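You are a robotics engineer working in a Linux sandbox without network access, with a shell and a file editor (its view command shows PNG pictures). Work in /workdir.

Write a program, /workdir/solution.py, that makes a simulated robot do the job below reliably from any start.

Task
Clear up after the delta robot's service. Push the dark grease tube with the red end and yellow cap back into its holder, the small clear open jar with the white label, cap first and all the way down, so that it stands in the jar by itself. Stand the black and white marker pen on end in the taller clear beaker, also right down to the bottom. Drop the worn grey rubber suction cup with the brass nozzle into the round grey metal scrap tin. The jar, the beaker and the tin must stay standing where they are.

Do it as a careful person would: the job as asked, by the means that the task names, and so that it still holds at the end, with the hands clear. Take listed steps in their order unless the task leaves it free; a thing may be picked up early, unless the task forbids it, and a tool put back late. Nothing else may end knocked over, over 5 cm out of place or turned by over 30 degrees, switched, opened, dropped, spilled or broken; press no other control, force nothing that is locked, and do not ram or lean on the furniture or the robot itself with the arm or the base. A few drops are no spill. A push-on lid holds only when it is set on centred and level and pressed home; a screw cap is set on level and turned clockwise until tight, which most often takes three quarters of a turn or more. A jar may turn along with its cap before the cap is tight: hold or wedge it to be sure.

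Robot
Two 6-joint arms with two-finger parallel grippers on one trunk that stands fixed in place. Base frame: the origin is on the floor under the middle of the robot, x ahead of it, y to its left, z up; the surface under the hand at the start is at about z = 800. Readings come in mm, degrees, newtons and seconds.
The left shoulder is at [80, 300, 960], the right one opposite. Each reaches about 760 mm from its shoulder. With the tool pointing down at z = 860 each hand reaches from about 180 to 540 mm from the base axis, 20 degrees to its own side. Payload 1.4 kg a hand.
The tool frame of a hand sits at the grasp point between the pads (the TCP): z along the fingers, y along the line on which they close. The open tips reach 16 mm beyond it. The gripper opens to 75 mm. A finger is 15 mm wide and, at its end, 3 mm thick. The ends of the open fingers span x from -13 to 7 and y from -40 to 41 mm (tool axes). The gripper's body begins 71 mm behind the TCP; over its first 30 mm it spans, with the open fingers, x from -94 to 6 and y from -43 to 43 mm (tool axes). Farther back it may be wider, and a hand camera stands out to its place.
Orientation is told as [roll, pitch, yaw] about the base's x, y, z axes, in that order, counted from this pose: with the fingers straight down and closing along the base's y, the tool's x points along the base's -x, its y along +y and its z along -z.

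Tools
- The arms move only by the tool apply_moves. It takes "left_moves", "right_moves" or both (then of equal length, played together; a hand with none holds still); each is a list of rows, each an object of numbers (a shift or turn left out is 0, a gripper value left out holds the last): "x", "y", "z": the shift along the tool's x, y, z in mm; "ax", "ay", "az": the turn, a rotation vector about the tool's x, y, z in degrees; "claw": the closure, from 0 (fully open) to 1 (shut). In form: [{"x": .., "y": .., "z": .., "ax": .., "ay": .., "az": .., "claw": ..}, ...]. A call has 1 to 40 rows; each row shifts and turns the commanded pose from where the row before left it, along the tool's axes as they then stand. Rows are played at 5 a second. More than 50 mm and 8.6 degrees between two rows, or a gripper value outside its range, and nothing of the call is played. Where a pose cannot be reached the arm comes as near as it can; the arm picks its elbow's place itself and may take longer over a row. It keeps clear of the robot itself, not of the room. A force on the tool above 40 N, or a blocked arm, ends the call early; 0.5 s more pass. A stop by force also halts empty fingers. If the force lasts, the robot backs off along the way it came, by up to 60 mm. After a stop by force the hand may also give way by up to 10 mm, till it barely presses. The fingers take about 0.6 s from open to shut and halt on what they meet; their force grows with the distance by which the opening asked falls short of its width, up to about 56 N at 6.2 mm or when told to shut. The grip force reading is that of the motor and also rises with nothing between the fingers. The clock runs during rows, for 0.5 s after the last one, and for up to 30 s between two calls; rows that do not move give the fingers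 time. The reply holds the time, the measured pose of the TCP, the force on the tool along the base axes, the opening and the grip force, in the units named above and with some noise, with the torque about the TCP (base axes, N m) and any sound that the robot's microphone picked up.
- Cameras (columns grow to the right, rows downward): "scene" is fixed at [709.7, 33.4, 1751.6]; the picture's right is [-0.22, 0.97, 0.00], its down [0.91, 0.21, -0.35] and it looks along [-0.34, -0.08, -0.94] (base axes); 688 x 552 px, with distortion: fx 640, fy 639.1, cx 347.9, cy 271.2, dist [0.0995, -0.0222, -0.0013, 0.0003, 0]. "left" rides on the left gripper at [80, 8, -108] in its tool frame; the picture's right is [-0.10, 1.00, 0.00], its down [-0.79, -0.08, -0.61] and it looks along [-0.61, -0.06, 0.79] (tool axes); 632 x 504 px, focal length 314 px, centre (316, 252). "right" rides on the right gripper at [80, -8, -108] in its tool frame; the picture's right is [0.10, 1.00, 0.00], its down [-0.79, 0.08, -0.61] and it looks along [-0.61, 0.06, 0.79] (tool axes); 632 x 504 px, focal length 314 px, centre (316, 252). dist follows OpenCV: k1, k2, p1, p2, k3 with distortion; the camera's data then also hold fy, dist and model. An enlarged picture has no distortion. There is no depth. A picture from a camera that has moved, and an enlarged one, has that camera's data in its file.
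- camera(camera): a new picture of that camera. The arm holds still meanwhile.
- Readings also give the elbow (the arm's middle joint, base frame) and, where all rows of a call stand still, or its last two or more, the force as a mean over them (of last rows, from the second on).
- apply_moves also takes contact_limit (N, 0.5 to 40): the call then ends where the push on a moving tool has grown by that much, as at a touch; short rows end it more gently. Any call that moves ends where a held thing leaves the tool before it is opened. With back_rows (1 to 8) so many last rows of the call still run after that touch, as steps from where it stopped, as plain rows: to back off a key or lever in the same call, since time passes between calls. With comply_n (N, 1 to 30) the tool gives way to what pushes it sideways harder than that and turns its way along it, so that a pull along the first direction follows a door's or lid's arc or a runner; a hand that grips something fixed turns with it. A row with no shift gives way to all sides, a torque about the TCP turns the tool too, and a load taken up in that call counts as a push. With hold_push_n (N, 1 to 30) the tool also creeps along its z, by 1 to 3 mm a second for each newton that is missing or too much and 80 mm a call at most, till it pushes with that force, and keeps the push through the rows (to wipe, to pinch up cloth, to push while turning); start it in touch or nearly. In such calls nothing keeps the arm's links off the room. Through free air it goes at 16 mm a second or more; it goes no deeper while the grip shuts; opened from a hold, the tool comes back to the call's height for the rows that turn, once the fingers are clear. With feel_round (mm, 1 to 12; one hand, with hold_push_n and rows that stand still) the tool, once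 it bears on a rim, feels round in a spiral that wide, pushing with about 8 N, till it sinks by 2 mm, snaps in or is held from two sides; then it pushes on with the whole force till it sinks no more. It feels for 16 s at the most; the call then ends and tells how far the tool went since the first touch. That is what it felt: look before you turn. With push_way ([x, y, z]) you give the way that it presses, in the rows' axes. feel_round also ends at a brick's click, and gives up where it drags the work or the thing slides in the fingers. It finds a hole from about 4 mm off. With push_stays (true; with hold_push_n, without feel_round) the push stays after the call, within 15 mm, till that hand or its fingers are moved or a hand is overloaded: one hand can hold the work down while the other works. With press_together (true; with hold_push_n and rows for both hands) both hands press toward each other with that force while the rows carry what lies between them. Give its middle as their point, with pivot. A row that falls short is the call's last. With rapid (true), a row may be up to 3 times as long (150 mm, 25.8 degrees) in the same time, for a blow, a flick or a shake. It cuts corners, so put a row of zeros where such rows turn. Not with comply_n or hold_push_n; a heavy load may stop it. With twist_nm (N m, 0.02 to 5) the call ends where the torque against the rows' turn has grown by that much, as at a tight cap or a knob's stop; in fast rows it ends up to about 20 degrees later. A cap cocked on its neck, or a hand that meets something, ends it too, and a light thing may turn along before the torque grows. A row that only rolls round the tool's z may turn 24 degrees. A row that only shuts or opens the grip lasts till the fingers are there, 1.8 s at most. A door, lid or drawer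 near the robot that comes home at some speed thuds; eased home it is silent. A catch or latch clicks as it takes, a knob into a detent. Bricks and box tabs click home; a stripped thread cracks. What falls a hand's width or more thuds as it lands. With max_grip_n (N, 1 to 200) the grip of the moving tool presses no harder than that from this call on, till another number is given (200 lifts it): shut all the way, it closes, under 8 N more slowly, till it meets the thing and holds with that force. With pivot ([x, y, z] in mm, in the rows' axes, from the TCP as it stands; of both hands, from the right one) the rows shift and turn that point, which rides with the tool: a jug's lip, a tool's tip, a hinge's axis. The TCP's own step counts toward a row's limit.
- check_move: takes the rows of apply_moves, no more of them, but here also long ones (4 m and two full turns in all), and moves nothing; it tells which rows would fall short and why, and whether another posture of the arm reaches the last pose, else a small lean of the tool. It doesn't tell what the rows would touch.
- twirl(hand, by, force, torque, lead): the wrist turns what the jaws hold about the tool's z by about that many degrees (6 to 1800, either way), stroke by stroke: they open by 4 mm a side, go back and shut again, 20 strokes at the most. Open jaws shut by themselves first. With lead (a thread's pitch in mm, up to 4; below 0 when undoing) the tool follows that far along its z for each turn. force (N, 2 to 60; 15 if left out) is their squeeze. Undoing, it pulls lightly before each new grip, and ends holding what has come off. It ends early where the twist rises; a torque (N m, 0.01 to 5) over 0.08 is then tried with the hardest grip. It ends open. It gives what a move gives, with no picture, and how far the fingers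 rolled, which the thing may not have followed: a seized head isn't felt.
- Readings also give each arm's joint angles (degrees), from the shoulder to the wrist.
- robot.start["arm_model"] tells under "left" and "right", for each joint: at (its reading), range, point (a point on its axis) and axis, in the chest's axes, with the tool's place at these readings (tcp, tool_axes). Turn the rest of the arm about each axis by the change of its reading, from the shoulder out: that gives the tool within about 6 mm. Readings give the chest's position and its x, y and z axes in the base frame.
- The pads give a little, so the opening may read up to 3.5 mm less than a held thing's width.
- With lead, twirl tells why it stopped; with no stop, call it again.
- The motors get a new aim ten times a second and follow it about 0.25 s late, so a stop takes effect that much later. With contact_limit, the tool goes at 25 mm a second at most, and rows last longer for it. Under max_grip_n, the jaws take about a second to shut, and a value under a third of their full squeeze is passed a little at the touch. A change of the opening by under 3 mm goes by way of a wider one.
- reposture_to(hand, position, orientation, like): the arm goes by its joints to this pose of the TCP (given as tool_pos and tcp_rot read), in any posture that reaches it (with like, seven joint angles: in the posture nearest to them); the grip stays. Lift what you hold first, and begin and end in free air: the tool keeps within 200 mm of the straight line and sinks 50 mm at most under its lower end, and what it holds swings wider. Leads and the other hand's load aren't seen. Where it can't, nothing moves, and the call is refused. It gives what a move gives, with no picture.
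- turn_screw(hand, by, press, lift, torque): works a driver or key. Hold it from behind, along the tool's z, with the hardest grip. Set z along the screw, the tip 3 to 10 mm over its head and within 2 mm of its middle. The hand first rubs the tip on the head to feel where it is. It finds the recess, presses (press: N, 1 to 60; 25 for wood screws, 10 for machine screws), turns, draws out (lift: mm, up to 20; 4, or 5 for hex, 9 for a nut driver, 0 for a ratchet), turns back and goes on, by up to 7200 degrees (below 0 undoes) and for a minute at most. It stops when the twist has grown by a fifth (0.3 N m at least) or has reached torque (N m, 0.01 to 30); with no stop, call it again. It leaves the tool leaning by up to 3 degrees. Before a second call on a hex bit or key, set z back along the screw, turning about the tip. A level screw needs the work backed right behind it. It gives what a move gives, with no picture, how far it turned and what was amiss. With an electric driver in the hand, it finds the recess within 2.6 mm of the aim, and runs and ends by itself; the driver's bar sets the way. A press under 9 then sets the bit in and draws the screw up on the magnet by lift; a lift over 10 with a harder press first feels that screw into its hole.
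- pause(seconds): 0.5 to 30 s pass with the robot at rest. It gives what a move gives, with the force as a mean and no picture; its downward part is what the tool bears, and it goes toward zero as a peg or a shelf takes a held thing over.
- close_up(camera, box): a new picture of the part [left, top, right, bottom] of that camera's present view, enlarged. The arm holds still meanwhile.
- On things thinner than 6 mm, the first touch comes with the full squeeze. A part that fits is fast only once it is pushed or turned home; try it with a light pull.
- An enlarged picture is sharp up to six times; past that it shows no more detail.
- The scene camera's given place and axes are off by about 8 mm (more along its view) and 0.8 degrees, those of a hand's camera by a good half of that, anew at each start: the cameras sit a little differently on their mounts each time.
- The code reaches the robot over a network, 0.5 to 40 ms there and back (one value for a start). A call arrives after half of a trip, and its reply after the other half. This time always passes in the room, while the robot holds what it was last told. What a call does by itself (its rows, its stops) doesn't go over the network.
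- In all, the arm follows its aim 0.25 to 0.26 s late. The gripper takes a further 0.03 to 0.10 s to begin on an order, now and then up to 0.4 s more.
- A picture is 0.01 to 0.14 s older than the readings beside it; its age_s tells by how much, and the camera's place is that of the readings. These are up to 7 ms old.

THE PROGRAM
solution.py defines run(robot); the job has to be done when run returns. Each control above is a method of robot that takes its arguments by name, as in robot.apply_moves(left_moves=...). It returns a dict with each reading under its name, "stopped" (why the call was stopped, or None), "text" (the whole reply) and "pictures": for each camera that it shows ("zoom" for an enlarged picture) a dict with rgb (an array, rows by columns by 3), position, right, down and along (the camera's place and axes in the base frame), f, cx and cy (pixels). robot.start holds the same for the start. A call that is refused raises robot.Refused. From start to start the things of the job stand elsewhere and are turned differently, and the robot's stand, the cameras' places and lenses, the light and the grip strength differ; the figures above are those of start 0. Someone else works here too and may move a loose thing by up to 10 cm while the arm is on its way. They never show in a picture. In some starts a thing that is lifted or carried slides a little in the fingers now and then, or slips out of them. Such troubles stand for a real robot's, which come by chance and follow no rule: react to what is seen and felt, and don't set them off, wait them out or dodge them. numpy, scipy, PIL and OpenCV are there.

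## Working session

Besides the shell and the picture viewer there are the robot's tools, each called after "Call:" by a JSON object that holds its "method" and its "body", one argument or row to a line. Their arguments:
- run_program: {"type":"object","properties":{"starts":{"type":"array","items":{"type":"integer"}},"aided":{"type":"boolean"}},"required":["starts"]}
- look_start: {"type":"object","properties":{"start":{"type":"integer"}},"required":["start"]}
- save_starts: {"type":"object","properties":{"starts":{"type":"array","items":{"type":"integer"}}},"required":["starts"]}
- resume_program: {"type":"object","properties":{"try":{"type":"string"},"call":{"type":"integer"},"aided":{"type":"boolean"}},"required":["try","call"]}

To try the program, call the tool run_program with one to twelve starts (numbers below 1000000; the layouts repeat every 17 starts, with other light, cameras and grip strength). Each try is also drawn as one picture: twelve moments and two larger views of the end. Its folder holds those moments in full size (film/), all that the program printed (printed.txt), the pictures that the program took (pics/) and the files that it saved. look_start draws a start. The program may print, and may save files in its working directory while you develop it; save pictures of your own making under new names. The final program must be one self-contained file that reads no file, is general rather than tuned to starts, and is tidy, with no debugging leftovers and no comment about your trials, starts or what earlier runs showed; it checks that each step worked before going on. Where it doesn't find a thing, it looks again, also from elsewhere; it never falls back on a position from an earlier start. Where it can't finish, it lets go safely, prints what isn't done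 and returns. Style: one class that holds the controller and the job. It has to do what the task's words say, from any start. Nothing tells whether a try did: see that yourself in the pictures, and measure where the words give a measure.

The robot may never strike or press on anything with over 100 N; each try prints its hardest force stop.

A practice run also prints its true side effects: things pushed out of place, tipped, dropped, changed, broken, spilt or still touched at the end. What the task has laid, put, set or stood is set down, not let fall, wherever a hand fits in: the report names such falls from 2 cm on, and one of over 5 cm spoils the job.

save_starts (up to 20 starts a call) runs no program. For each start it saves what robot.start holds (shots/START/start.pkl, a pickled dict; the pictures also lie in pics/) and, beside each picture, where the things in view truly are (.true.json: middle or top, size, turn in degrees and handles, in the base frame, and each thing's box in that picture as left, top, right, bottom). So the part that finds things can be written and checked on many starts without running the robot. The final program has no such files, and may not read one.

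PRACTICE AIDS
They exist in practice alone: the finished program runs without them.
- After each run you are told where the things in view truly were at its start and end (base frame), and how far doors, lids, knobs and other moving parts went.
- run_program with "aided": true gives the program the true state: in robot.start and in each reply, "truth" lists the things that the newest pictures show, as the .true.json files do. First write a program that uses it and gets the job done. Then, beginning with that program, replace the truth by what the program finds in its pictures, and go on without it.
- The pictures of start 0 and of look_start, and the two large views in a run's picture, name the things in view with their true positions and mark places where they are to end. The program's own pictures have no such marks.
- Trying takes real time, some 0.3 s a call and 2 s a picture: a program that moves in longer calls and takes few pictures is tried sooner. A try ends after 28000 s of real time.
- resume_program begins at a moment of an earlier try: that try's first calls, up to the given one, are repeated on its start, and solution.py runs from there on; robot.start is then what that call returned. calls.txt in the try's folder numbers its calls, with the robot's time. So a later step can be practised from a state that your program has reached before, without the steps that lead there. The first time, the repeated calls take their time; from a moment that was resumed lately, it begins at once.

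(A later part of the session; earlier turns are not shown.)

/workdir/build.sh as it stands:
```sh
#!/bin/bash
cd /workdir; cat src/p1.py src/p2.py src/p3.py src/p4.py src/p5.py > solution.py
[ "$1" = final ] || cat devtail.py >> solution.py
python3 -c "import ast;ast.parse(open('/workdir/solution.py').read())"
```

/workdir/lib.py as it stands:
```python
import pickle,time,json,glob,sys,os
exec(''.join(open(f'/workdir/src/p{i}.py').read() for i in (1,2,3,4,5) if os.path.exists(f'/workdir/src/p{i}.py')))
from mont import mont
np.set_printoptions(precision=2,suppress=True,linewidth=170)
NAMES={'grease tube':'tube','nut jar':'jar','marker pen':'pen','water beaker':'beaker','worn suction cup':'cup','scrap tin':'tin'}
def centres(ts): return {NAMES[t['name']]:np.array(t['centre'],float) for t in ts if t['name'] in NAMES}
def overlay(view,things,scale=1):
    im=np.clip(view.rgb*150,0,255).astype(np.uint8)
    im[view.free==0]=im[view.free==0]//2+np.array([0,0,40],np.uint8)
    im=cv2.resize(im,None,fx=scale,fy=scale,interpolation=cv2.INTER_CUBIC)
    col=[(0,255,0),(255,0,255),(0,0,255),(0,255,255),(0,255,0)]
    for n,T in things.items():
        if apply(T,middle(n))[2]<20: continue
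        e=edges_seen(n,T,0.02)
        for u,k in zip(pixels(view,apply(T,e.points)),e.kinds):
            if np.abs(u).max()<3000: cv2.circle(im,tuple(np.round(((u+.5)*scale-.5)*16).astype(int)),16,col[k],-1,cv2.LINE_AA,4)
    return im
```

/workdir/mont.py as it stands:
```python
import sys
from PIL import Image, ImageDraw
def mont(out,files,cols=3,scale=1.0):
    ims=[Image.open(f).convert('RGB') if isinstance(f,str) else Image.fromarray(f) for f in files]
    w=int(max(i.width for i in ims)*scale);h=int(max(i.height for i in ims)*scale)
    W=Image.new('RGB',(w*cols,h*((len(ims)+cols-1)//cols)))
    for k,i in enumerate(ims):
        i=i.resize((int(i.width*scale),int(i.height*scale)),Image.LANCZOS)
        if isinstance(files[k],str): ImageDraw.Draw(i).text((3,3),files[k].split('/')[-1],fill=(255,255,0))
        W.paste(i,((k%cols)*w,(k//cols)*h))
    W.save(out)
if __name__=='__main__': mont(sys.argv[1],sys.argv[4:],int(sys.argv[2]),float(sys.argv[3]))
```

View /workdir/runs/033_start3108/film.png

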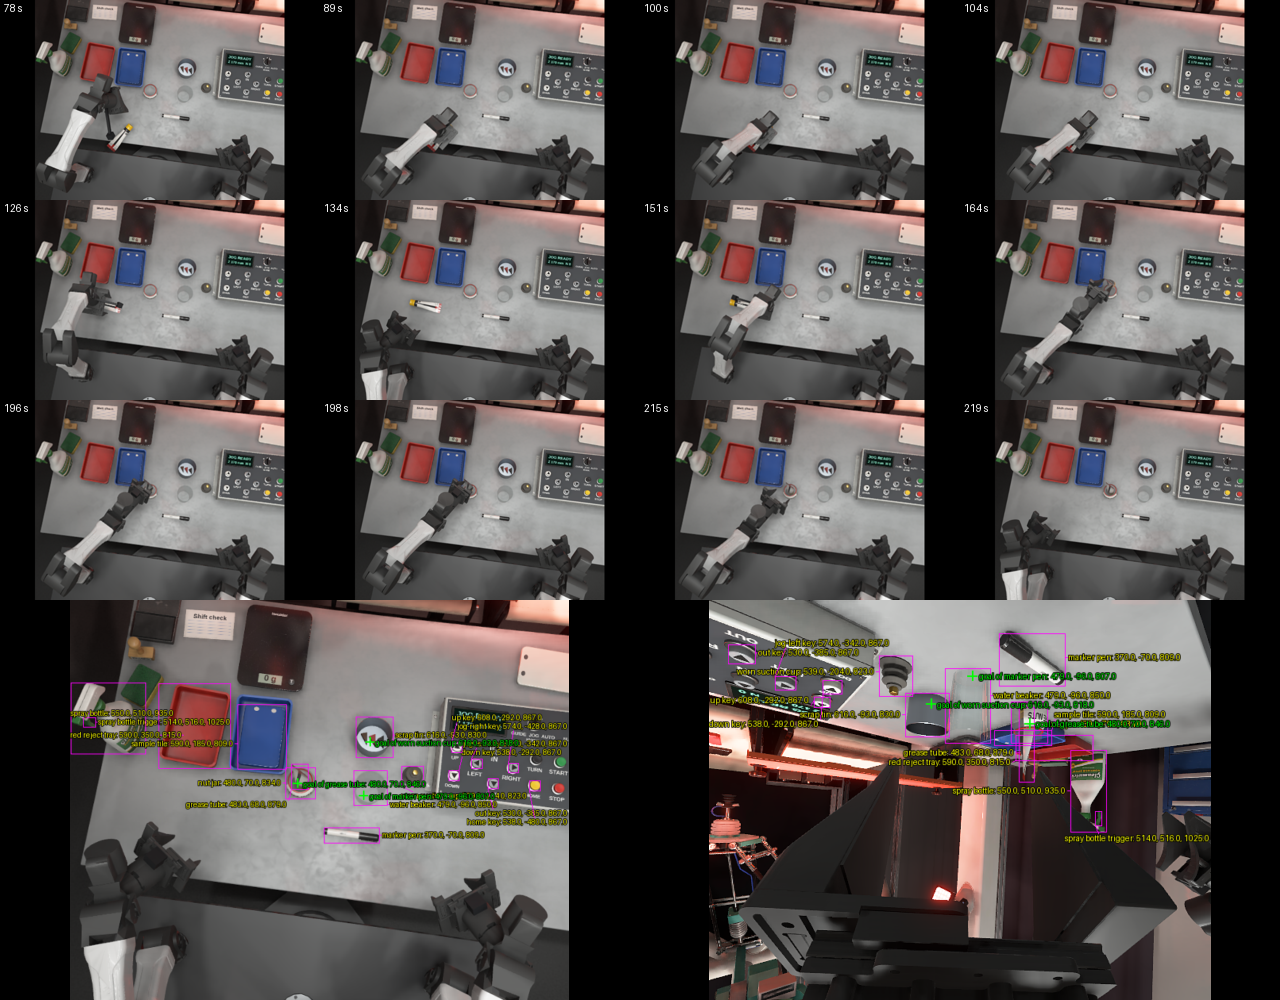

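```bash
cd /workdir && ./build.sh && cat t43.py && cat tp.py | head -30; ls shots | wc -l; ls shots | tr '\n' ' '; nproc; mkdir -p tmp/old_sc && cp tmp/sc_*.pkl tmp/old_sc/ && python3 t43.py 2>&1 | tail -30
```

```text
import pickle,glob,numpy as np
R={f[7:-4]:pickle.load(open(f,'rb')) for f in glob.glob('tmp/sc_*.pkl')}
for n in ("jar", "tin", "cup", "pen", "tube", "beaker"):
    T=sorted((round(r[n][0][0],2),round(r[n][0][1],2),s) for s,r in R.items() if n in r and r[n][0] and r[n][0][1]>0.85)
    F=sorted(((round(r[n][1][0],2),round(r[n][1][1],2),int(r[n][1][2]),int(r[n][1][3]),s) for s,r in R.items() if n in r and r[n][1]),reverse=True)
    print(n,len(T),'missed',[s for s,r in R.items() if n in r and not r[n][0]][:14],'\n  true',T[:6],'\n  false',F[:6])
from lib import *
def true_pose(t):
    n=NAMES[t['name']]; c=np.array(t['centre'],float)
    R=about('z',t['yaw']+180)@about('y',90) if n=='pen' else about('z',t['yaw'])
    return shifted(c)@R@shifted(-middle(n))
def world(s):
    st=pickle.load(open(f'shots/{s}/start.pkl','rb'))
    t=json.load(open(glob.glob(f'shots/{s}/pics/*scene.true.json')[0])); t=t if isinstance(t,list) else t['things']
    j=Job(Record(start=st,Refused=ValueError)); v=j.masked(make_view(st['pictures']['scene']),'scene')
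    for x in t:
        if x['name'] in NAMES: j.believe(NAMES[x['name']],true_pose(x),np.ones(6))
    j.panel=panel_in(v,j.camera("scene"))
    for n in list(j.things): j.check(v,n)
    j.panel=panel_in(v,j.camera('scene')); j.trays=trays_in(v,j.camera('scene'),{n:j.pose(n) for n in j.things})
    for h in HANDS: j.reading[h]=shifted([255, 280 * HANDS[h], 1020]) @ pointing(-35 * HANDS[h], 52)
    return j,v
if __name__=='__main__':
  for s in map(int,sys.argv[1:]):
    j,v=world(s); line=f'{s}:'
    for n,h in HOLDERS.items():
        t0=time.time()
        try:
            g=j.choose_grasp(n)[1]; w=j.settings(g.hand,n,g.held)[0]
            if n=='cup': line+=f' {n} {g.hand} c{g.cost:.0f} h{g.heading:.0f} p{g.pitch} {g.hold} g{g.gap:.0f} r{j.room(g.hand,backed(j.grasp_now(n,g),[0,25,70]),g.gap).min():.0f} -> c{w[0]:.0f} h{w[1]} l{w[2]} d{w[3]} ({time.time()-t0:.0f}s) |'
        except (RuntimeError,KeyError) as e: line+=f' {n} {e} |'
        j.believe(n,raised(shifted(j.pose(h)[:3,3]),6),np.ones(6))
    print(line,flush=True)
97
0 1 10 11 12 13 14 15 16 17 18 19 2 20 200 201 202 203 204 205 206 207 208 209 21 210 211 212 213 214 215 216 217 218 219 22 220 221 222 223 224 225 226 227 228 229 23 230 231 232 233 234 235 236 237 238 239 24 240 241 242 243 244 245 246 247 248 249 25 250 251 252 253 254 255 256 257 258 259 26 27 28 29 3 30 31 32 33 34 35 36 4 5 6 7 8 9 2
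jar 97 missed [] 
  true [(0.69, 1.0, '22'), (0.71, 1.0, '214'), (0.72, 1.0, '221'), (0.72, 1.0, '250'), (0.72, 1.0, '254'), (0.72, 1.0, '6')] 
  false [(0.32, 0.62, 619, 330, '2'), (0.29, 0.82, 491, 390, '24'), (0.29, 0.65, 601, 304, '10'), (0.28, 0.73, 607, 372, '13'), (0.28, 0.63, 503, 378, '8'), (0.26, 0.8, 639, 382, '242')]
tin 97 missed [] 
  true [(0.53, 1.0, '23'), (0.63, 1.0, '0'), (0.64, 1.0, '236'), (0.66, 1.0, '255'), (0.67, 1.0, '207'), (0.67, 1.0, '212')] 
  false [(0.35, 0.68, 964, 223, '208'), (0.32, 0.66, 766, 133, '233'), (0.3, 1.0, 739, 232, '243'), (0.3, 0.79, 1008, 0, '216'), (0.29, 1.0, 749, 230, '242'), (0.29, 1.0, 735, 208, '20')]
cup 0 missed [] 
  true [] 
  false []
pen 0 missed [] 
  true [] 
  false []
tube 0 missed [] 
  true [] 
  false []
beaker 0 missed [] 
  true [] 
  false []
```

```bash
cd /workdir && cat lib.py | head -20 && rm tmp/sc_*.pkl && time (ls shots | OMP_NUM_THREADS=1 OPENBLAS_NUM_THREADS=1 timeout 570 xargs -P2 -n5 python3 t42.py) ; ls tmp/sc_*.pkl | wc -l; python3 t43.py
```

```text
import pickle,time,json,glob,sys,os
exec(''.join(open(f'/workdir/src/p{i}.py').read() for i in (1,2,3,4,5) if os.path.exists(f'/workdir/src/p{i}.py')))
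from mont import mont
np.set_printoptions(precision=2,suppress=True,linewidth=170)
NAMES={'grease tube':'tube','nut jar':'jar','marker pen':'pen','water beaker':'beaker','worn suction cup':'cup','scrap tin':'tin'}
def centres(ts): return {NAMES[t['name']]:np.array(t['centre'],float) for t in ts if t['name'] in NAMES}
def overlay(view,things,scale=1):
    im=np.clip(view.rgb*150,0,255).astype(np.uint8)
    im[view.free==0]=im[view.free==0]//2+np.array([0,0,40],np.uint8)
    im=cv2.resize(im,None,fx=scale,fy=scale,interpolation=cv2.INTER_CUBIC)
    col=[(0,255,0),(255,0,255),(0,0,255),(0,255,255),(0,255,0)]
    for n,T in things.items():
        if apply(T,middle(n))[2]<20: continue
        e=edges_seen(n,T,0.02)
        for u,k in zip(pixels(view,apply(T,e.points)),e.kinds):
            if np.abs(u).max()<3000: cv2.circle(im,tuple(np.round(((u+.5)*scale-.5)*16).astype(int)),16,col[k],-1,cv2.LINE_AA,4)
    return im
97
jar 97 missed [] 
  true [(0.69, 1.0, '22'), (0.71, 1.0, '214'), (0.71, 1.0, '254'), (0.72, 1.0, '250'), (0.72, 1.0, '6'), (0.73, 1.0, '1')] 
  false [(0.32, 0.62, 616, 330, '2'), (0.31, 0.63, 598, 304, '10'), (0.29, 0.82, 492, 390, '24'), (0.28, 0.7, 604, 372, '13'), (0.26, 0.63, 506, 378, '8'), (0.25, 0.8, 628, 376, '221')]
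tin 97 missed [] 
  true [(0.61, 1.0, '0'), (0.65, 1.0, '207'), (0.66, 1.0, '255'), (0.67, 1.0, '212'), (0.67, 1.0, '237'), (0.68, 1.0, '35')] 
  false [(0.3, 1.0, 592, 481, '217'), (0.29, 1.0, 748, 232, '242'), (0.29, 1.0, 738, 232, '243'), (0.29, 1.0, 194, -35, '30'), (0.29, 0.66, 765, 133, '233'), (0.28, 1.0, 750, 220, '4')]
cup 97 missed [] 
  true [(0.67, 1.0, '22'), (0.69, 1.0, '32'), (0.71, 0.97, '35'), (0.71, 1.0, '3'), (0.73, 1.0, '227'), (0.75, 1.0, '201')] 
  false [(0.3, 1.0, 762, 282, '11'), (0.29, 1.0, 772, 264, '242'), (0.29, 1.0, 746, 238, '206'), (0.28, 1.0, 196, 12, '29'), (0.27, 1.0, 194, -18, '214'), (0.27, 1.0, 184, 16, '219')]
pen 97 missed [] 
  true [(0.69, 1.0, '245'), (0.7, 1.0, '216'), (0.7, 1.0, '240'), (0.7, 1.0, '244'), (0.71, 1.0, '204'), (0.71, 1.0, '225')] 
  false [(0.52, 0.77, 982, 344, '246'), (0.5, 1.0, 404, -24, '207'), (0.5, 1.0, 366, 32, '24'), (0.5, 1.0, 364, -10, '35'), (0.5, 1.0, 178, -10, '225'), (0.49, 1.0, 394, -16, '242')]
tube 89 missed [] 
  true [(0.52, 1.0, '248'), (0.54, 1.0, '214'), (0.56, 1.0, '224'), (0.57, 1.0, '203'), (0.57, 1.0, '220'), (0.57, 1.0, '30')] 
  false [(0.47, 0.62, 529, 269, '218'), (0.45, 0.66, 526, 269, '247'), (0.42, 0.64, 631, 437, '243'), (0.41, 0.62, 597, 402, '10'), (0.38, 0.76, 525, 92, '210'), (0.38, 0.71, 559, 270, '250')]
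beaker 97 missed [] 
  true [(0.7, 1.0, '214'), (0.76, 1.0, '226'), (0.77, 1.0, '13'), (0.77, 1.0, '24'), (0.77, 1.0, '36'), (0.78, 1.0, '255')] 
  false [(0.51, 0.63, 735, 75, '17'), (0.5, 0.71, 494, 322, '203'), (0.48, 0.8, 895, 460, '207'), (0.47, 1.0, 751, 223, '3'), (0.46, 1.0, 802, 125, '20'), (0.46, 0.79, 444, 208, '247')]
real	5m51.534s
user	11m11.646s
sys	0m18.118s
```

Call:
{"method": "run_program", "body": {
  "starts": [3213,3214,3215,3216,3217,3218,3219,3220,3221,3222,3223,3224],
  "aided": true
}}

```text
start 3213: the program ran to its end; ended at 194 s after 151 calls; force stops 0; side effects: none; picture: runs/034_start3213/film.png
truly, at the start (base frame, mm): grease tube middle [420.0, 150.0, 875.0], turned -90.0 degrees; nut jar middle [480.0, 20.0, 834.0], turned -90.0 degrees; worn suction cup middle [551.0, -209.0, 823.0], turned 54.0 degrees; scrap tin middle [653.0, -75.0, 830.0], turned -160.0 degrees; marker pen middle [370.0, -120.0, 809.0], turned -90.0 degrees; water beaker middle [506.0, -97.0, 850.0], turned 136.0 degrees; down key middle [538.0, -342.0, 867.0], slid to -0.0 (shut 0.0, open 4.0); out key middle [530.0, -435.0, 867.0], slid to -0.0 (shut 0.0, open 4.0); jog-left key middle [574.0, -392.0, 867.0], slid to -0.0 (shut 0.0, open 4.0); red reject tray middle [590.0, 300.0, 815.0], turned -93.0 degrees; up key middle [608.0, -342.0, 867.0], slid to -0.0 (shut 0.0, open 4.0); spray bottle middle [550.0, 460.0, 935.0], turned -10.0 degrees; jog-right key middle [574.0, -478.0, 867.0], slid to -0.0 (shut 0.0, open 4.0); in key middle [616.0, -435.0, 867.0], slid to -0.0 (shut 0.0, open 4.0); sample tile middle [590.0, 135.0, 809.0], turned -89.0 degrees; blue tile tray middle [590.0, 135.0, 815.0], turned -88.0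 degrees
truly, at the end (base frame, mm): grease tube middle [485.0, 17.0, 879.0], turned -30.0 degrees; nut jar middle [480.0, 20.0, 834.0], turned -90.0 degrees; worn suction cup middle [667.0, -72.0, 835.0], turned 81.0 degrees; scrap tin middle [653.0, -75.0, 830.0], turned -160.0 degrees; marker pen middle [508.0, -95.0, 871.0], turned 14.0 degrees; water beaker middle [506.0, -97.0, 850.0], turned 136.0 degrees; spray bottle trigger middle [514.0, 466.0, 1025.0], turned to -0.0 degrees (shut 0.0, open 20.0); down key middle [538.0, -342.0, 867.0], slid to -0.0 (shut 0.0, open 4.0); out key middle [530.0, -435.0, 867.0], slid to -0.0 (shut 0.0, open 4.0); jog-left key middle [574.0, -392.0, 867.0], slid to -0.0 (shut 0.0, open 4.0); spray bottle middle [550.0, 460.0, 935.0], turned -10.0 degrees; up key middle [608.0, -342.0, 867.0], slid to -0.0 (shut 0.0, open 4.0); red reject tray middle [590.0, 300.0, 815.0], turned -93.0 degrees; jog-right key middle [574.0, -478.0, 867.0], slid to -0.0 (shut 0.0, open 4.0); home key middle [538.0, -530.0, 867.0], slid to -0.0 (shut 0.0, open 4.0); in key middle [616.0, -435.0, 867.0], slid to -0.0 (shut 0.0, open 4.0)
truly, parts that move: down key slides from 0 (shut) to 4 (open) mm: -0 at the start, -0 to -0 on the way, -0 at the end; out key slides from 0 (shut) to 4 (open) mm: -0 at the start, -0 to -0 on the way, -0 at the end; jog-left key slides from 0 (shut) to 4 (open) mm: -0 at the start, -0 to -0 on the way, -0 at the end; up key slides from 0 (shut) to 4 (open) mm: -0 at the start, -0 to -0 on the way, -0 at the end; jog-right key slides from 0 (shut) to 4 (open) mm: -0 at the start, -0 to -0 on the way, -0 at the end; in key slides from 0 (shut) to 4 (open) mm: -0 at the start, -0 to -0 on the way, -0 at the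 end; turn key slides from 0 (shut) to 4 (open) mm: -0 at the start, -0 to -0 on the way, -0 at the end; home key slides from 0 (shut) to 4 (open) mm: -0 at the start, -0 to -0 on the way, -0 at the end
62 TROUBLE the pen is no longer where it was
calls 152 cpu 57

start 3214: the program ran to its end; ended at 196 s after 152 calls; force stops 0; side effects: none; picture: runs/034_start3214/film.png
truly, at the start (base frame, mm): grease tube middle [420.0, 200.0, 875.0], turned -90.0 degrees; nut jar middle [480.0, 70.0, 834.0], turned -90.0 degrees; worn suction cup middle [473.0, -233.0, 823.0], turned 51.0 degrees; scrap tin middle [719.0, -103.0, 830.0], turned -131.0 degrees; marker pen middle [370.0, -70.0, 809.0], turned -90.0 degrees; water beaker middle [569.0, -111.0, 850.0], turned -166.0 degrees; down key middle [538.0, -292.0, 867.0], slid to -0.0 (shut 0.0, open 4.0); out key middle [530.0, -385.0, 867.0], slid to -0.0 (shut 0.0, open 4.0); jog-left key middle [574.0, -342.0, 867.0], slid to -0.0 (shut 0.0, open 4.0); up key middle [608.0, -292.0, 867.0], slid to -0.0 (shut 0.0, open 4.0); red reject tray middle [590.0, 350.0, 815.0], turned -93.0 degrees; jog-right key middle [574.0, -428.0, 867.0], slid to -0.0 (shut 0.0, open 4.0); home key middle [538.0, -480.0, 867.0], slid to -0.0 (shut 0.0, open 4.0); in key middle [616.0, -385.0, 867.0], slid to -0.0 (shut 0.0, open 4.0); sample tile middle [590.0, 185.0, 809.0], turned -89.0 degrees; blue tile tray middle [590.0, 185.0, 815.0], turned -88.0 degrees
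truly, at the end (base frame, mm): grease tube middle [482.0, 68.0, 879.0], turned -30.0 degrees; nut jar middle [480.0, 70.0, 834.0], turned -90.0 degrees; worn suction cup middle [735.0, -92.0, 837.0], turned 129.0 degrees; scrap tin middle [721.0, -102.0, 830.0], turned -131.0 degrees; marker pen middle [571.0, -111.0, 871.0], turned 24.0 degrees; water beaker middle [569.0, -111.0, 850.0], turned -166.0 degrees; down key middle [538.0, -292.0, 867.0], slid to -0.0 (shut 0.0, open 4.0); out key middle [530.0, -385.0, 867.0], slid to -0.0 (shut 0.0, open 4.0); spray bottle trigger middle [514.0, 516.0, 1025.0], turned to -0.0 degrees (shut 0.0, open 20.0); jog-left key middle [574.0, -342.0, 867.0], slid to -0.0 (shut 0.0, open 4.0); home key middle [538.0, -480.0, 867.0], slid to -0.0 (shut 0.0, open 4.0); jog-right key middle [574.0, -428.0, 867.0], slid to -0.0 (shut 0.0, open 4.0); up key middle [608.0, -292.0, 867.0], slid to -0.0 (shut 0.0, open 4.0); spray bottle middle [550.0, 510.0, 935.0], turned -10.0 degrees; red reject tray middle [590.0, 350.0, 815.0], turned -93.0 degrees; in key middle [616.0, -385.0, 867.0], slid to -0.0 (shut 0.0, open 4.0)
truly, parts that move: down key slides from 0 (shut) to 4 (open) mm: -0 at the start, -0 to -0 on the way, -0 at the end; out key slides from 0 (shut) to 4 (open) mm: -0 at the start, -0 to -0 on the way, -0 at the end; jog-left key slides from 0 (shut) to 4 (open) mm: -0 at the start, -0 to -0 on the way, -0 at the end; up key slides from 0 (shut) to 4 (open) mm: -0 at the start, -0 to -0 on the way, -0 at the end; jog-right key slides from 0 (shut) to 4 (open) mm: -0 at the start, -0 to -0 on the way, -0 at the end; home key slides from 0 (shut) to 4 (open) mm: -0 at the start, -0 to -0 on the way, -0 at the end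; in key slides from 0 (shut) to 4 (open) mm: -0 at the start, -0 to -0 on the way, -0 at the end; turn key slides from 0 (shut) to 4 (open) mm: -0 at the start, -0 to -0 on the way, -0 at the end
calls 153 cpu 51

start 3215: the program ran to its end; ended at 203 s after 153 calls; force stops 0; side effects: none; picture: runs/034_start3215/film.png
truly, at the start (base frame, mm): grease tube middle [420.0, 200.0, 875.0], turned -90.0 degrees; nut jar middle [480.0, 70.0, 834.0], turned -90.0 degrees; worn suction cup middle [562.0, -187.0, 823.0], turned 107.0 degrees; scrap tin middle [630.0, 42.0, 830.0], turned 1.0 degrees; marker pen middle [370.0, -70.0, 809.0], turned -90.0 degrees; water beaker middle [473.0, -95.0, 850.0], turned 72.0 degrees; down key middle [538.0, -292.0, 867.0], slid to -0.0 (shut 0.0, open 4.0); out key middle [530.0, -385.0, 867.0], slid to -0.0 (shut 0.0, open 4.0); up key middle [608.0, -292.0, 867.0], slid to -0.0 (shut 0.0, open 4.0); red reject tray middle [590.0, 350.0, 815.0], turned -93.0 degrees; jog-right key middle [574.0, -428.0, 867.0], slid to -0.0 (shut 0.0, open 4.0); home key middle [538.0, -480.0, 867.0], slid to -0.0 (shut 0.0, open 4.0); sample tile middle [590.0, 185.0, 809.0], turned -89.0 degrees; in key middle [616.0, -385.0, 867.0], slid to -0.0 (shut 0.0, open 4.0); blue tile tray middle [590.0, 185.0, 815.0], turned -88.0 degrees; spray bottle middle [550.0, 510.0, 935.0], turned -10.0 degrees
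truly, at the end (base frame, mm): grease tube middle [482.0, 66.0, 879.0], turned -30.0 degrees; nut jar middle [480.0, 70.0, 834.0], turned -90.0 degrees; worn suction cup middle [635.0, 50.0, 838.0], turned 156.0 degrees; scrap tin middle [630.0, 42.0, 830.0], turned 1.0 degrees; marker pen middle [474.0, -93.0, 871.0], turned 32.0 degrees; water beaker middle [473.0, -95.0, 850.0], turned 72.0 degrees; down key middle [538.0, -292.0, 867.0], slid to -0.0 (shut 0.0, open 4.0); out key middle [530.0, -385.0, 867.0], slid to -0.0 (shut 0.0, open 4.0); spray bottle trigger middle [514.0, 516.0, 1025.0], turned to -0.0 degrees (shut 0.0, open 20.0); jog-left key middle [574.0, -342.0, 867.0], slid to -0.0 (shut 0.0, open 4.0); home key middle [538.0, -480.0, 867.0], slid to -0.0 (shut 0.0, open 4.0); up key middle [608.0, -292.0, 867.0], slid to -0.0 (shut 0.0, open 4.0); jog-right key middle [574.0, -428.0, 867.0], slid to -0.0 (shut 0.0, open 4.0); spray bottle middle [550.0, 510.0, 935.0], turned -10.0 degrees; red reject tray middle [590.0, 350.0, 815.0], turned -93.0 degrees; sample tile middle [590.0, 185.0, 809.0], turned -89.0 degrees
truly, parts that move: down key slides from 0 (shut) to 4 (open) mm: -0 at the start, -0 to -0 on the way, -0 at the end; out key slides from 0 (shut) to 4 (open) mm: -0 at the start, -0 to -0 on the way, -0 at the end; up key slides from 0 (shut) to 4 (open) mm: -0 at the start, -0 to -0 on the way, -0 at the end; jog-right key slides from 0 (shut) to 4 (open) mm: -0 at the start, -0 to -0 on the way, -0 at the end; home key slides from 0 (shut) to 4 (open) mm: -0 at the start, -0 to -0 on the way, -0 at the end; in key slides from 0 (shut) to 4 (open) mm: -0 at the start, -0 to -0 on the way, -0 at the end; turn key slides from 0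 (shut) to 4 (open) mm: -0 at the start, -0 to -0 on the way, -0 at the end; start key slides from 0 (shut) to 4 (open) mm: -0 at the start, -0 to -0 on the way, -0 at the end
101 TROUBLE the cup is no longer where it was
calls 154 cpu 57

start 3216: the program ran to its end; ended at 263 s after 189 calls; force stops 0; side effects: none; picture: runs/034_start3216/film.png
truly, at the start (base frame, mm): grease tube middle [420.0, 200.0, 875.0], turned -90.0 degrees; nut jar middle [480.0, 70.0, 834.0], turned -90.0 degrees; worn suction cup middle [579.0, -135.0, 823.0], turned -68.0 degrees; scrap tin middle [683.0, -10.0, 830.0], turned -148.0 degrees; marker pen middle [370.0, -70.0, 809.0], turned -90.0 degrees; water beaker middle [476.0, -103.0, 850.0], turned 61.0 degrees; down key middle [538.0, -292.0, 867.0], slid to -0.0 (shut 0.0, open 4.0); out key middle [530.0, -385.0, 867.0], slid to -0.0 (shut 0.0, open 4.0); jog-left key middle [574.0, -342.0, 867.0], slid to -0.0 (shut 0.0, open 4.0); up key middle [608.0, -292.0, 867.0], slid to -0.0 (shut 0.0, open 4.0); red reject tray middle [590.0, 350.0, 815.0], turned -93.0 degrees; jog-right key middle [574.0, -428.0, 867.0], slid to -0.0 (shut 0.0, open 4.0); home key middle [538.0, -480.0, 867.0], slid to -0.0 (shut 0.0, open 4.0); in key middle [616.0, -385.0, 867.0], slid to -0.0 (shut 0.0, open 4.0); sample tile middle [590.0, 185.0, 809.0], turned -89.0 degrees; blue tile tray middle [590.0, 185.0, 815.0], turned -88.0 degrees
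truly, at the end (base frame, mm): grease tube middle [481.0, 66.0, 879.0], turned -31.0 degrees; nut jar middle [480.0, 70.0, 834.0], turned -90.0 degrees; worn suction cup middle [690.0, -10.0, 836.0], turned 52.0 degrees; scrap tin middle [683.0, -11.0, 830.0], turned -149.0 degrees; marker pen middle [476.0, -98.0, 871.0], turned 25.0 degrees; water beaker middle [477.0, -102.0, 850.0], turned 61.0 degrees; down key middle [538.0, -292.0, 867.0], slid to -0.0 (shut 0.0, open 4.0); out key middle [530.0, -385.0, 867.0], slid to -0.0 (shut 0.0, open 4.0); spray bottle trigger middle [514.0, 516.0, 1025.0], turned to -0.0 degrees (shut 0.0, open 20.0); jog-left key middle [574.0, -342.0, 867.0], slid to -0.0 (shut 0.0, open 4.0); home key middle [538.0, -480.0, 867.0], slid to -0.0 (shut 0.0, open 4.0); jog-right key middle [574.0, -428.0, 867.0], slid to -0.0 (shut 0.0, open 4.0); up key middle [608.0, -292.0, 867.0], slid to -0.0 (shut 0.0, open 4.0); spray bottle middle [550.0, 510.0, 935.0], turned -10.0 degrees; red reject tray middle [590.0, 350.0, 815.0], turned -93.0 degrees; in key middle [616.0, -385.0, 867.0], slid to -0.0 (shut 0.0, open 4.0)
truly, parts that move: down key slides from 0 (shut) to 4 (open) mm: -0 at the start, -0 to -0 on the way, -0 at the end; out key slides from 0 (shut) to 4 (open) mm: -0 at the start, -0 to -0 on the way, -0 at the end; jog-left key slides from 0 (shut) to 4 (open) mm: -0 at the start, -0 to -0 on the way, -0 at the end; up key slides from 0 (shut) to 4 (open) mm: -0 at the start, -0 to -0 on the way, -0 at the end; jog-right key slides from 0 (shut) to 4 (open) mm: -0 at the start, -0 to -0 on the way, -0 at the end; home key slides from 0 (shut) to 4 (open) mm: -0 at the start, -0 to -0 on the way, -0 at the end; in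 key slides from 0 (shut) to 4 (open) mm: -0 at the start, -0 to -0 on the way, -0 at the end; turn key slides from 0 (shut) to 4 (open) mm: -0 at the start, -0 to -0 on the way, -0 at the end
36 SLIDE tube [12.5  0.1  1.2 -0.1 -9.6  0.7] err [-1.4  4.6  1.5] tilt 8/2
67 TROUBLE the pen is no longer where it was
126 TROUBLE the right arm did not get where it should: stopped in row 13 (right hand): the held thing left the tool; the c
calls 190 cpu 81

start 3217: the program ran to its end; ended at 187 s after 149 calls; force stops 0; side effects: none; picture: runs/034_start3217/film.png
truly, at the start (base frame, mm): grease tube middle [420.0, 200.0, 875.0], turned -90.0 degrees; nut jar middle [480.0, 70.0, 834.0], turned -90.0 degrees; worn suction cup middle [526.0, -177.0, 823.0], turned 81.0 degrees; scrap tin middle [641.0, -113.0, 830.0], turned -102.0 degrees; marker pen middle [370.0, -70.0, 809.0], turned -90.0 degrees; water beaker middle [473.0, -85.0, 850.0], turned -157.0 degrees; down key middle [538.0, -292.0, 867.0], slid to -0.0 (shut 0.0, open 4.0); up key middle [608.0, -292.0, 867.0], slid to -0.0 (shut 0.0, open 4.0); red reject tray middle [590.0, 350.0, 815.0], turned -93.0 degrees; jog-right key middle [574.0, -428.0, 867.0], slid to -0.0 (shut 0.0, open 4.0); home key middle [538.0, -480.0, 867.0], slid to -0.0 (shut 0.0, open 4.0); in key middle [616.0, -385.0, 867.0], slid to -0.0 (shut 0.0, open 4.0); sample tile middle [590.0, 185.0, 809.0], turned -89.0 degrees; blue tile tray middle [590.0, 185.0, 815.0], turned -88.0 degrees; spray bottle middle [550.0, 510.0, 935.0], turned -10.0 degrees; turn key middle [602.0, -480.0, 867.0], slid to -0.0 (shut 0.0, open 4.0)
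truly, at the end (base frame, mm): grease tube middle [481.0, 70.0, 879.0], turned -29.0 degrees; nut jar middle [480.0, 70.0, 834.0], turned -90.0 degrees; worn suction cup middle [646.0, -102.0, 835.0], turned 46.0 degrees; scrap tin middle [642.0, -112.0, 830.0], turned -102.0 degrees; marker pen middle [476.0, -88.0, 871.0], turned 33.0 degrees; water beaker middle [473.0, -85.0, 850.0], turned -157.0 degrees; down key middle [538.0, -292.0, 867.0], slid to -0.0 (shut 0.0, open 4.0); out key middle [530.0, -385.0, 867.0], slid to -0.0 (shut 0.0, open 4.0); spray bottle trigger middle [514.0, 516.0, 1025.0], turned to -0.0 degrees (shut 0.0, open 20.0); jog-left key middle [574.0, -342.0, 867.0], slid to -0.0 (shut 0.0, open 4.0); home key middle [538.0, -480.0, 867.0], slid to -0.0 (shut 0.0, open 4.0); up key middle [608.0, -292.0, 867.0], slid to -0.0 (shut 0.0, open 4.0); jog-right key middle [574.0, -428.0, 867.0], slid to -0.0 (shut 0.0, open 4.0); spray bottle middle [550.0, 510.0, 935.0], turned -10.0 degrees; in key middle [616.0, -385.0, 867.0], slid to -0.0 (shut 0.0, open 4.0); red reject tray middle [590.0, 350.0, 815.0], turned -93.0 degrees
truly, parts that move: down key slides from 0 (shut) to 4 (open) mm: -0 at the start, -0 to -0 on the way, -0 at the end; up key slides from 0 (shut) to 4 (open) mm: -0 at the start, -0 to -0 on the way, -0 at the end; jog-right key slides from 0 (shut) to 4 (open) mm: -0 at the start, -0 to -0 on the way, -0 at the end; home key slides from 0 (shut) to 4 (open) mm: -0 at the start, -0 to -0 on the way, -0 at the end; in key slides from 0 (shut) to 4 (open) mm: -0 at the start, -0 to -0 on the way, -0 at the end; turn key slides from 0 (shut) to 4 (open) mm: -0 at the start, -0 to -0 on the way, -0 at the end; cycle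 stop key slides from 0 (shut) to 4 (open) mm: -0 at the start, -0 to -0 on the way, -0 at the end; start key slides from 0 (shut) to 4 (open) mm: -0 at the start, -0 to -0 on the way, -0 at the end
calls 150 cpu 51

start 3218: the program ran to its end; ended at 200 s after 156 calls; force stops 0; side effects: none; picture: runs/034_start3218/film.png
truly, at the start (base frame, mm): grease tube middle [420.0, 200.0, 875.0], turned -90.0 degrees; nut jar middle [480.0, 70.0, 834.0], turned -90.0 degrees; worn suction cup middle [568.0, -163.0, 823.0], turned -99.0 degrees; scrap tin middle [728.0, -80.0, 830.0], turned 142.0 degrees; marker pen middle [370.0, -70.0, 809.0], turned -90.0 degrees; water beaker middle [595.0, -22.0, 850.0], turned -52.0 degrees; down key middle [538.0, -292.0, 867.0], slid to -0.0 (shut 0.0, open 4.0); out key middle [530.0, -385.0, 867.0], slid to -0.0 (shut 0.0, open 4.0); jog-left key middle [574.0, -342.0, 867.0], slid to -0.0 (shut 0.0, open 4.0); red reject tray middle [590.0, 350.0, 815.0], turned -93.0 degrees; up key middle [608.0, -292.0, 867.0], slid to -0.0 (shut 0.0, open 4.0); jog-right key middle [574.0, -428.0, 867.0], slid to -0.0 (shut 0.0, open 4.0); home key middle [538.0, -480.0, 867.0], slid to -0.0 (shut 0.0, open 4.0); in key middle [616.0, -385.0, 867.0], slid to -0.0 (shut 0.0, open 4.0); sample tile middle [590.0, 185.0, 809.0], turned -89.0 degrees; blue tile tray middle [590.0, 185.0, 815.0], turned -88.0 degrees
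truly, at the end (base frame, mm): grease tube middle [485.0, 67.0, 879.0], turned -30.0 degrees; nut jar middle [480.0, 70.0, 834.0], turned -90.0 degrees; worn suction cup middle [739.0, -80.0, 838.0], turned -89.0 degrees; scrap tin middle [728.0, -80.0, 830.0], turned 141.0 degrees; marker pen middle [593.0, -21.0, 871.0], turned 31.0 degrees; water beaker middle [595.0, -22.0, 850.0], turned -52.0 degrees; down key middle [538.0, -292.0, 867.0], slid to -0.0 (shut 0.0, open 4.0); out key middle [530.0, -385.0, 867.0], slid to -0.0 (shut 0.0, open 4.0); spray bottle trigger middle [514.0, 516.0, 1025.0], turned to -0.0 degrees (shut 0.0, open 20.0); jog-left key middle [574.0, -342.0, 867.0], slid to -0.0 (shut 0.0, open 4.0); home key middle [538.0, -480.0, 867.0], slid to -0.0 (shut 0.0, open 4.0); jog-right key middle [574.0, -428.0, 867.0], slid to -0.0 (shut 0.0, open 4.0); up key middle [608.0, -292.0, 867.0], slid to -0.0 (shut 0.0, open 4.0); spray bottle middle [550.0, 510.0, 935.0], turned -10.0 degrees; red reject tray middle [590.0, 350.0, 815.0], turned -93.0 degrees; in key middle [616.0, -385.0, 867.0], slid to -0.0 (shut 0.0, open 4.0)
truly, parts that move: down key slides from 0 (shut) to 4 (open) mm: -0 at the start, -0 to -0 on the way, -0 at the end; out key slides from 0 (shut) to 4 (open) mm: -0 at the start, -0 to -0 on the way, -0 at the end; jog-left key slides from 0 (shut) to 4 (open) mm: -0 at the start, -0 to -0 on the way, -0 at the end; up key slides from 0 (shut) to 4 (open) mm: -0 at the start, -0 to -0 on the way, -0 at the end; jog-right key slides from 0 (shut) to 4 (open) mm: -0 at the start, -0 to -0 on the way, -0 at the end; home key slides from 0 (shut) to 4 (open) mm: -0 at the start, -0 to -0 on the way, -0 at the end; in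 key slides from 0 (shut) to 4 (open) mm: -0 at the start, -0 to -0 on the way, -0 at the end; turn key slides from 0 (shut) to 4 (open) mm: -0 at the start, -0 to -0 on the way, -0 at the end
calls 157 cpu 50

start 3219: the program ran to its end; ended at 205 s after 158 calls; force stops 0; side effects: none; picture: runs/034_start3219/film.png
truly, at the start (base frame, mm): grease tube middle [420.0, 200.0, 875.0], turned -90.0 degrees; nut jar middle [480.0, 70.0, 834.0], turned -90.0 degrees; worn suction cup middle [597.0, -211.0, 823.0], turned -100.0 degrees; scrap tin middle [685.0, -67.0, 830.0], turned 9.0 degrees; marker pen middle [370.0, -70.0, 809.0], turned -90.0 degrees; water beaker middle [511.0, -40.0, 850.0], turned 8.0 degrees; down key middle [538.0, -292.0, 867.0], slid to -0.0 (shut 0.0, open 4.0); out key middle [530.0, -385.0, 867.0], slid to -0.0 (shut 0.0, open 4.0); jog-left key middle [574.0, -342.0, 867.0], slid to -0.0 (shut 0.0, open 4.0); up key middle [608.0, -292.0, 867.0], slid to -0.0 (shut 0.0, open 4.0); red reject tray middle [590.0, 350.0, 815.0], turned -93.0 degrees; jog-right key middle [574.0, -428.0, 867.0], slid to -0.0 (shut 0.0, open 4.0); home key middle [538.0, -480.0, 867.0], slid to -0.0 (shut 0.0, open 4.0); in key middle [616.0, -385.0, 867.0], slid to -0.0 (shut 0.0, open 4.0); sample tile middle [590.0, 185.0, 809.0], turned -89.0 degrees; blue tile tray middle [590.0, 185.0, 815.0], turned -88.0 degrees
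truly, at the end (base frame, mm): grease tube middle [484.0, 66.0, 879.0], turned -30.0 degrees; nut jar middle [480.0, 70.0, 834.0], turned -90.0 degrees; worn suction cup middle [694.0, -65.0, 838.0], turned -44.0 degrees; scrap tin middle [685.0, -67.0, 830.0], turned 9.0 degrees; marker pen middle [514.0, -39.0, 871.0], turned 82.0 degrees; water beaker middle [511.0, -40.0, 850.0], turned 8.0 degrees; down key middle [538.0, -292.0, 867.0], slid to -0.0 (shut 0.0, open 4.0); out key middle [530.0, -385.0, 867.0], slid to -0.0 (shut 0.0, open 4.0); spray bottle trigger middle [514.0, 516.0, 1025.0], turned to -0.0 degrees (shut 0.0, open 20.0); jog-left key middle [574.0, -342.0, 867.0], slid to -0.0 (shut 0.0, open 4.0); home key middle [538.0, -480.0, 867.0], slid to -0.0 (shut 0.0, open 4.0); up key middle [608.0, -292.0, 867.0], slid to -0.0 (shut 0.0, open 4.0); jog-right key middle [574.0, -428.0, 867.0], slid to -0.0 (shut 0.0, open 4.0); spray bottle middle [550.0, 510.0, 935.0], turned -10.0 degrees; in key middle [616.0, -385.0, 867.0], slid to -0.0 (shut 0.0, open 4.0); red reject tray middle [590.0, 350.0, 815.0], turned -93.0 degrees
truly, parts that move: down key slides from 0 (shut) to 4 (open) mm: -0 at the start, -0 to -0 on the way, -0 at the end; out key slides from 0 (shut) to 4 (open) mm: -0 at the start, -0 to -0 on the way, -0 at the end; jog-left key slides from 0 (shut) to 4 (open) mm: -0 at the start, -0 to -0 on the way, -0 at the end; up key slides from 0 (shut) to 4 (open) mm: -0 at the start, -0 to -0 on the way, -0 at the end; jog-right key slides from 0 (shut) to 4 (open) mm: -0 at the start, -0 to -0 on the way, -0 at the end; home key slides from 0 (shut) to 4 (open) mm: -0 at the start, -0 to -0 on the way, -0 at the end; in key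 slides from 0 (shut) to 4 (open) mm: -0 at the start, -0 to -0 on the way, -0 at the end; turn key slides from 0 (shut) to 4 (open) mm: -0 at the start, -0 to -0 on the way, -0 at the end
62 TROUBLE the pen is no longer where it was
calls 159 cpu 52

start 3220: the program ran to its end; ended at 204 s after 157 calls; force stops 0; side effects: none; picture: runs/034_start3220/film.png
truly, at the start (base frame, mm): grease tube middle [420.0, 250.0, 875.0], turned -90.0 degrees; nut jar middle [480.0, 120.0, 834.0], turned -90.0 degrees; worn suction cup middle [519.0, -153.0, 823.0], turned 87.0 degrees; scrap tin middle [592.0, 58.0, 830.0], turned 105.0 degrees; marker pen middle [370.0, -20.0, 809.0], turned -90.0 degrees; water beaker middle [609.0, -103.0, 850.0], turned 22.0 degrees; out key middle [530.0, -335.0, 867.0], slid to -0.0 (shut 0.0, open 4.0); down key middle [538.0, -242.0, 867.0], slid to -0.0 (shut 0.0, open 4.0); jog-left key middle [574.0, -292.0, 867.0], slid to -0.0 (shut 0.0, open 4.0); up key middle [608.0, -242.0, 867.0], slid to -0.0 (shut 0.0, open 4.0); cycle stop key middle [538.0, -485.0, 867.0], slid to -0.0 (shut 0.0, open 4.0); start key middle [602.0, -485.0, 867.0], slid to -0.0 (shut 0.0, open 4.0); sample tile middle [590.0, 235.0, 809.0], turned -89.0 degrees; blue tile tray middle [590.0, 235.0, 815.0], turned -88.0 degrees; red reject tray middle [590.0, 400.0, 815.0], turned -93.0 degrees; spray bottle middle [550.0, 560.0, 935.0], turned -10.0 degrees
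truly, at the end (base frame, mm): grease tube middle [483.0, 122.0, 879.0], turned -141.0 degrees; nut jar middle [480.0, 120.0, 834.0], turned -90.0 degrees; worn suction cup middle [603.0, 59.0, 838.0], turned 157.0 degrees; scrap tin middle [592.0, 58.0, 830.0], turned 105.0 degrees; marker pen middle [613.0, -103.0, 871.0], turned 24.0 degrees; water beaker middle [609.0, -103.0, 850.0], turned 22.0 degrees; out key middle [530.0, -335.0, 867.0], slid to -0.0 (shut 0.0, open 4.0); down key middle [538.0, -242.0, 867.0], slid to -0.0 (shut 0.0, open 4.0); jog-left key middle [574.0, -292.0, 867.0], slid to -0.0 (shut 0.0, open 4.0); jog-right key middle [574.0, -378.0, 867.0], slid to -0.0 (shut 0.0, open 4.0); up key middle [608.0, -242.0, 867.0], slid to -0.0 (shut 0.0, open 4.0); spray bottle trigger middle [514.0, 566.0, 1025.0], turned to -0.0 degrees (shut 0.0, open 20.0); in key middle [616.0, -335.0, 867.0], slid to -0.0 (shut 0.0, open 4.0); sample tile middle [590.0, 235.0, 809.0], turned -89.0 degrees; blue tile tray middle [590.0, 235.0, 815.0], turned -88.0 degrees; red reject tray middle [590.0, 400.0, 815.0], turned -93.0 degrees
truly, parts that move: out key slides from 0 (shut) to 4 (open) mm: -0 at the start, -0 to -0 on the way, -0 at the end; down key slides from 0 (shut) to 4 (open) mm: -0 at the start, -0 to -0 on the way, -0 at the end; jog-left key slides from 0 (shut) to 4 (open) mm: -0 at the start, -0 to -0 on the way, -0 at the end; up key slides from 0 (shut) to 4 (open) mm: -0 at the start, -0 to -0 on the way, -0 at the end; cycle stop key slides from 0 (shut) to 4 (open) mm: -0 at the start, -0 to -0 on the way, -0 at the end; start key slides from 0 (shut) to 4 (open) mm: -0 at the start, -0 to -0 on the way, -0 at the end; speed dial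 turns from 0 (shut) to 90 (open) degrees: 90 at the start, 90 to 90 on the way, 90 at the end; spray bottle trigger turns from 0 (shut) to 20 (open) degrees: -0 at the start, -0 to -0 on the way, -0 at the end
calls 158 cpu 52

start 3221: the program ran to its end; ended at 226 s after 170 calls; force stops 0; side effects: none; picture: runs/034_start3221/film.png
truly, at the start (base frame, mm): grease tube middle [420.0, 250.0, 875.0], turned -90.0 degrees; nut jar middle [480.0, 120.0, 834.0], turned -90.0 degrees; worn suction cup middle [478.0, -81.0, 823.0], turned 115.0 degrees; scrap tin middle [579.0, 2.0, 830.0], turned -174.0 degrees; marker pen middle [370.0, -20.0, 809.0], turned -90.0 degrees; water beaker middle [577.0, -124.0, 850.0], turned -123.0 degrees; out key middle [530.0, -335.0, 867.0], slid to -0.0 (shut 0.0, open 4.0); down key middle [538.0, -242.0, 867.0], slid to -0.0 (shut 0.0, open 4.0); jog-left key middle [574.0, -292.0, 867.0], slid to -0.0 (shut 0.0, open 4.0); home key middle [538.0, -430.0, 867.0], slid to -0.0 (shut 0.0, open 4.0); jog-right key middle [574.0, -378.0, 867.0], slid to -0.0 (shut 0.0, open 4.0); up key middle [608.0, -242.0, 867.0], slid to -0.0 (shut 0.0, open 4.0); in key middle [616.0, -335.0, 867.0], slid to -0.0 (shut 0.0, open 4.0); cycle stop key middle [538.0, -485.0, 867.0], slid to -0.0 (shut 0.0, open 4.0); turn key middle [602.0, -430.0, 867.0], slid to -0.0 (shut 0.0, open 4.0); start key middle [602.0, -485.0, 867.0], slid to -0.0 (shut 0.0, open 4.0)
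truly, at the end (base frame, mm): grease tube middle [484.0, 119.0, 879.0], turned -20.0 degrees; nut jar middle [480.0, 120.0, 834.0], turned -90.0 degrees; worn suction cup middle [587.0, 6.0, 838.0], turned 132.0 degrees; scrap tin middle [579.0, 2.0, 830.0], turned -174.0 degrees; marker pen middle [578.0, -122.0, 871.0], turned -44.0 degrees; water beaker middle [577.0, -124.0, 850.0], turned -123.0 degrees; out key middle [530.0, -335.0, 867.0], slid to -0.0 (shut 0.0, open 4.0); down key middle [538.0, -242.0, 867.0], slid to -0.0 (shut 0.0, open 4.0); jog-left key middle [574.0, -292.0, 867.0], slid to -0.0 (shut 0.0, open 4.0); home key middle [538.0, -430.0, 867.0], slid to -0.0 (shut 0.0, open 4.0); jog-right key middle [574.0, -378.0, 867.0], slid to -0.0 (shut 0.0, open 4.0); cycle stop key middle [538.0, -485.0, 867.0], slid to -0.0 (shut 0.0, open 4.0); up key middle [608.0, -242.0, 867.0], slid to -0.0 (shut 0.0, open 4.0); spray bottle trigger middle [514.0, 566.0, 1025.0], turned to -0.0 degrees (shut 0.0, open 20.0); in key middle [616.0, -335.0, 867.0], slid to -0.0 (shut 0.0, open 4.0); sample tile middle [590.0, 235.0, 809.0], turned -89.0 degrees
truly, parts that move: out key slides from 0 (shut) to 4 (open) mm: -0 at the start, -0 to -0 on the way, -0 at the end; down key slides from 0 (shut) to 4 (open) mm: -0 at the start, -0 to -0 on the way, -0 at the end; jog-left key slides from 0 (shut) to 4 (open) mm: -0 at the start, -0 to -0 on the way, -0 at the end; home key slides from 0 (shut) to 4 (open) mm: -0 at the start, -0 to -0 on the way, -0 at the end; jog-right key slides from 0 (shut) to 4 (open) mm: -0 at the start, -0 to -0 on the way, -0 at the end; up key slides from 0 (shut) to 4 (open) mm: -0 at the start, -0 to -0 on the way, -0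 at the end; in key slides from 0 (shut) to 4 (open) mm: -0 at the start, -0 to -0 on the way, -0 at the end; cycle stop key slides from 0 (shut) to 4 (open) mm: -0 at the start, -0 to -0 on the way, -0 at the end
64 TROUBLE the pen is no longer where it was
calls 171 cpu 62

start 3222: the program ran to its end; ended at 204 s after 153 calls; force stops 0; side effects: none; picture: runs/034_start3222/film.png
truly, at the start (base frame, mm): grease tube middle [420.0, 200.0, 875.0], turned -90.0 degrees; nut jar middle [480.0, 70.0, 834.0], turned -90.0 degrees; worn suction cup middle [508.0, -186.0, 823.0], turned -127.0 degrees; scrap tin middle [663.0, -55.0, 830.0], turned -60.0 degrees; marker pen middle [370.0, -70.0, 809.0], turned -90.0 degrees; water beaker middle [515.0, -52.0, 850.0], turned -81.0 degrees; down key middle [538.0, -292.0, 867.0], slid to -0.0 (shut 0.0, open 4.0); jog-left key middle [574.0, -342.0, 867.0], slid to -0.0 (shut 0.0, open 4.0); red reject tray middle [590.0, 350.0, 815.0], turned -93.0 degrees; up key middle [608.0, -292.0, 867.0], slid to -0.0 (shut 0.0, open 4.0); home key middle [538.0, -480.0, 867.0], slid to -0.0 (shut 0.0, open 4.0); sample tile middle [590.0, 185.0, 809.0], turned -89.0 degrees; in key middle [616.0, -385.0, 867.0], slid to -0.0 (shut 0.0, open 4.0); blue tile tray middle [590.0, 185.0, 815.0], turned -88.0 degrees; spray bottle middle [550.0, 510.0, 935.0], turned -10.0 degrees; turn key middle [602.0, -480.0, 867.0], slid to -0.0 (shut 0.0, open 4.0)
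truly, at the end (base frame, mm): grease tube middle [483.0, 68.0, 879.0], turned -31.0 degrees; nut jar middle [480.0, 70.0, 834.0], turned -90.0 degrees; worn suction cup middle [672.0, -48.0, 838.0], turned -63.0 degrees; scrap tin middle [663.0, -55.0, 830.0], turned -60.0 degrees; marker pen middle [514.0, -50.0, 871.0], turned 34.0 degrees; water beaker middle [515.0, -52.0, 850.0], turned -81.0 degrees; down key middle [538.0, -292.0, 867.0], slid to -0.0 (shut 0.0, open 4.0); out key middle [530.0, -385.0, 867.0], slid to -0.0 (shut 0.0, open 4.0); spray bottle trigger middle [514.0, 516.0, 1025.0], turned to -0.0 degrees (shut 0.0, open 20.0); jog-left key middle [574.0, -342.0, 867.0], slid to -0.0 (shut 0.0, open 4.0); home key middle [538.0, -480.0, 867.0], slid to -0.0 (shut 0.0, open 4.0); jog-right key middle [574.0, -428.0, 867.0], slid to -0.0 (shut 0.0, open 4.0); up key middle [608.0, -292.0, 867.0], slid to -0.0 (shut 0.0, open 4.0); spray bottle middle [550.0, 510.0, 935.0], turned -10.0 degrees; red reject tray middle [590.0, 350.0, 815.0], turned -93.0 degrees; sample tile middle [590.0, 185.0, 809.0], turned -89.0 degrees
truly, parts that move: down key slides from 0 (shut) to 4 (open) mm: -0 at the start, -0 to -0 on the way, -0 at the end; jog-left key slides from 0 (shut) to 4 (open) mm: -0 at the start, -0 to -0 on the way, -0 at the end; up key slides from 0 (shut) to 4 (open) mm: -0 at the start, -0 to -0 on the way, -0 at the end; home key slides from 0 (shut) to 4 (open) mm: -0 at the start, -0 to -0 on the way, -0 at the end; in key slides from 0 (shut) to 4 (open) mm: -0 at the start, -0 to -0 on the way, -0 at the end; turn key slides from 0 (shut) to 4 (open) mm: -0 at the start, -0 to -0 on the way, -0 at the end; start key slides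 from 0 (shut) to 4 (open) mm: -0 at the start, -0 to -0 on the way, -0 at the end; reset key slides from 0 (shut) to 4 (open) mm: -0 at the start, -0 to -0 on the way, -0 at the end
60 TROUBLE the pen is no longer where it was
calls 154 cpu 55

start 3223: the program ran to its end; ended at 212 s after 159 calls; force stops 0; side effects: none; picture: runs/034_start3223/film.png
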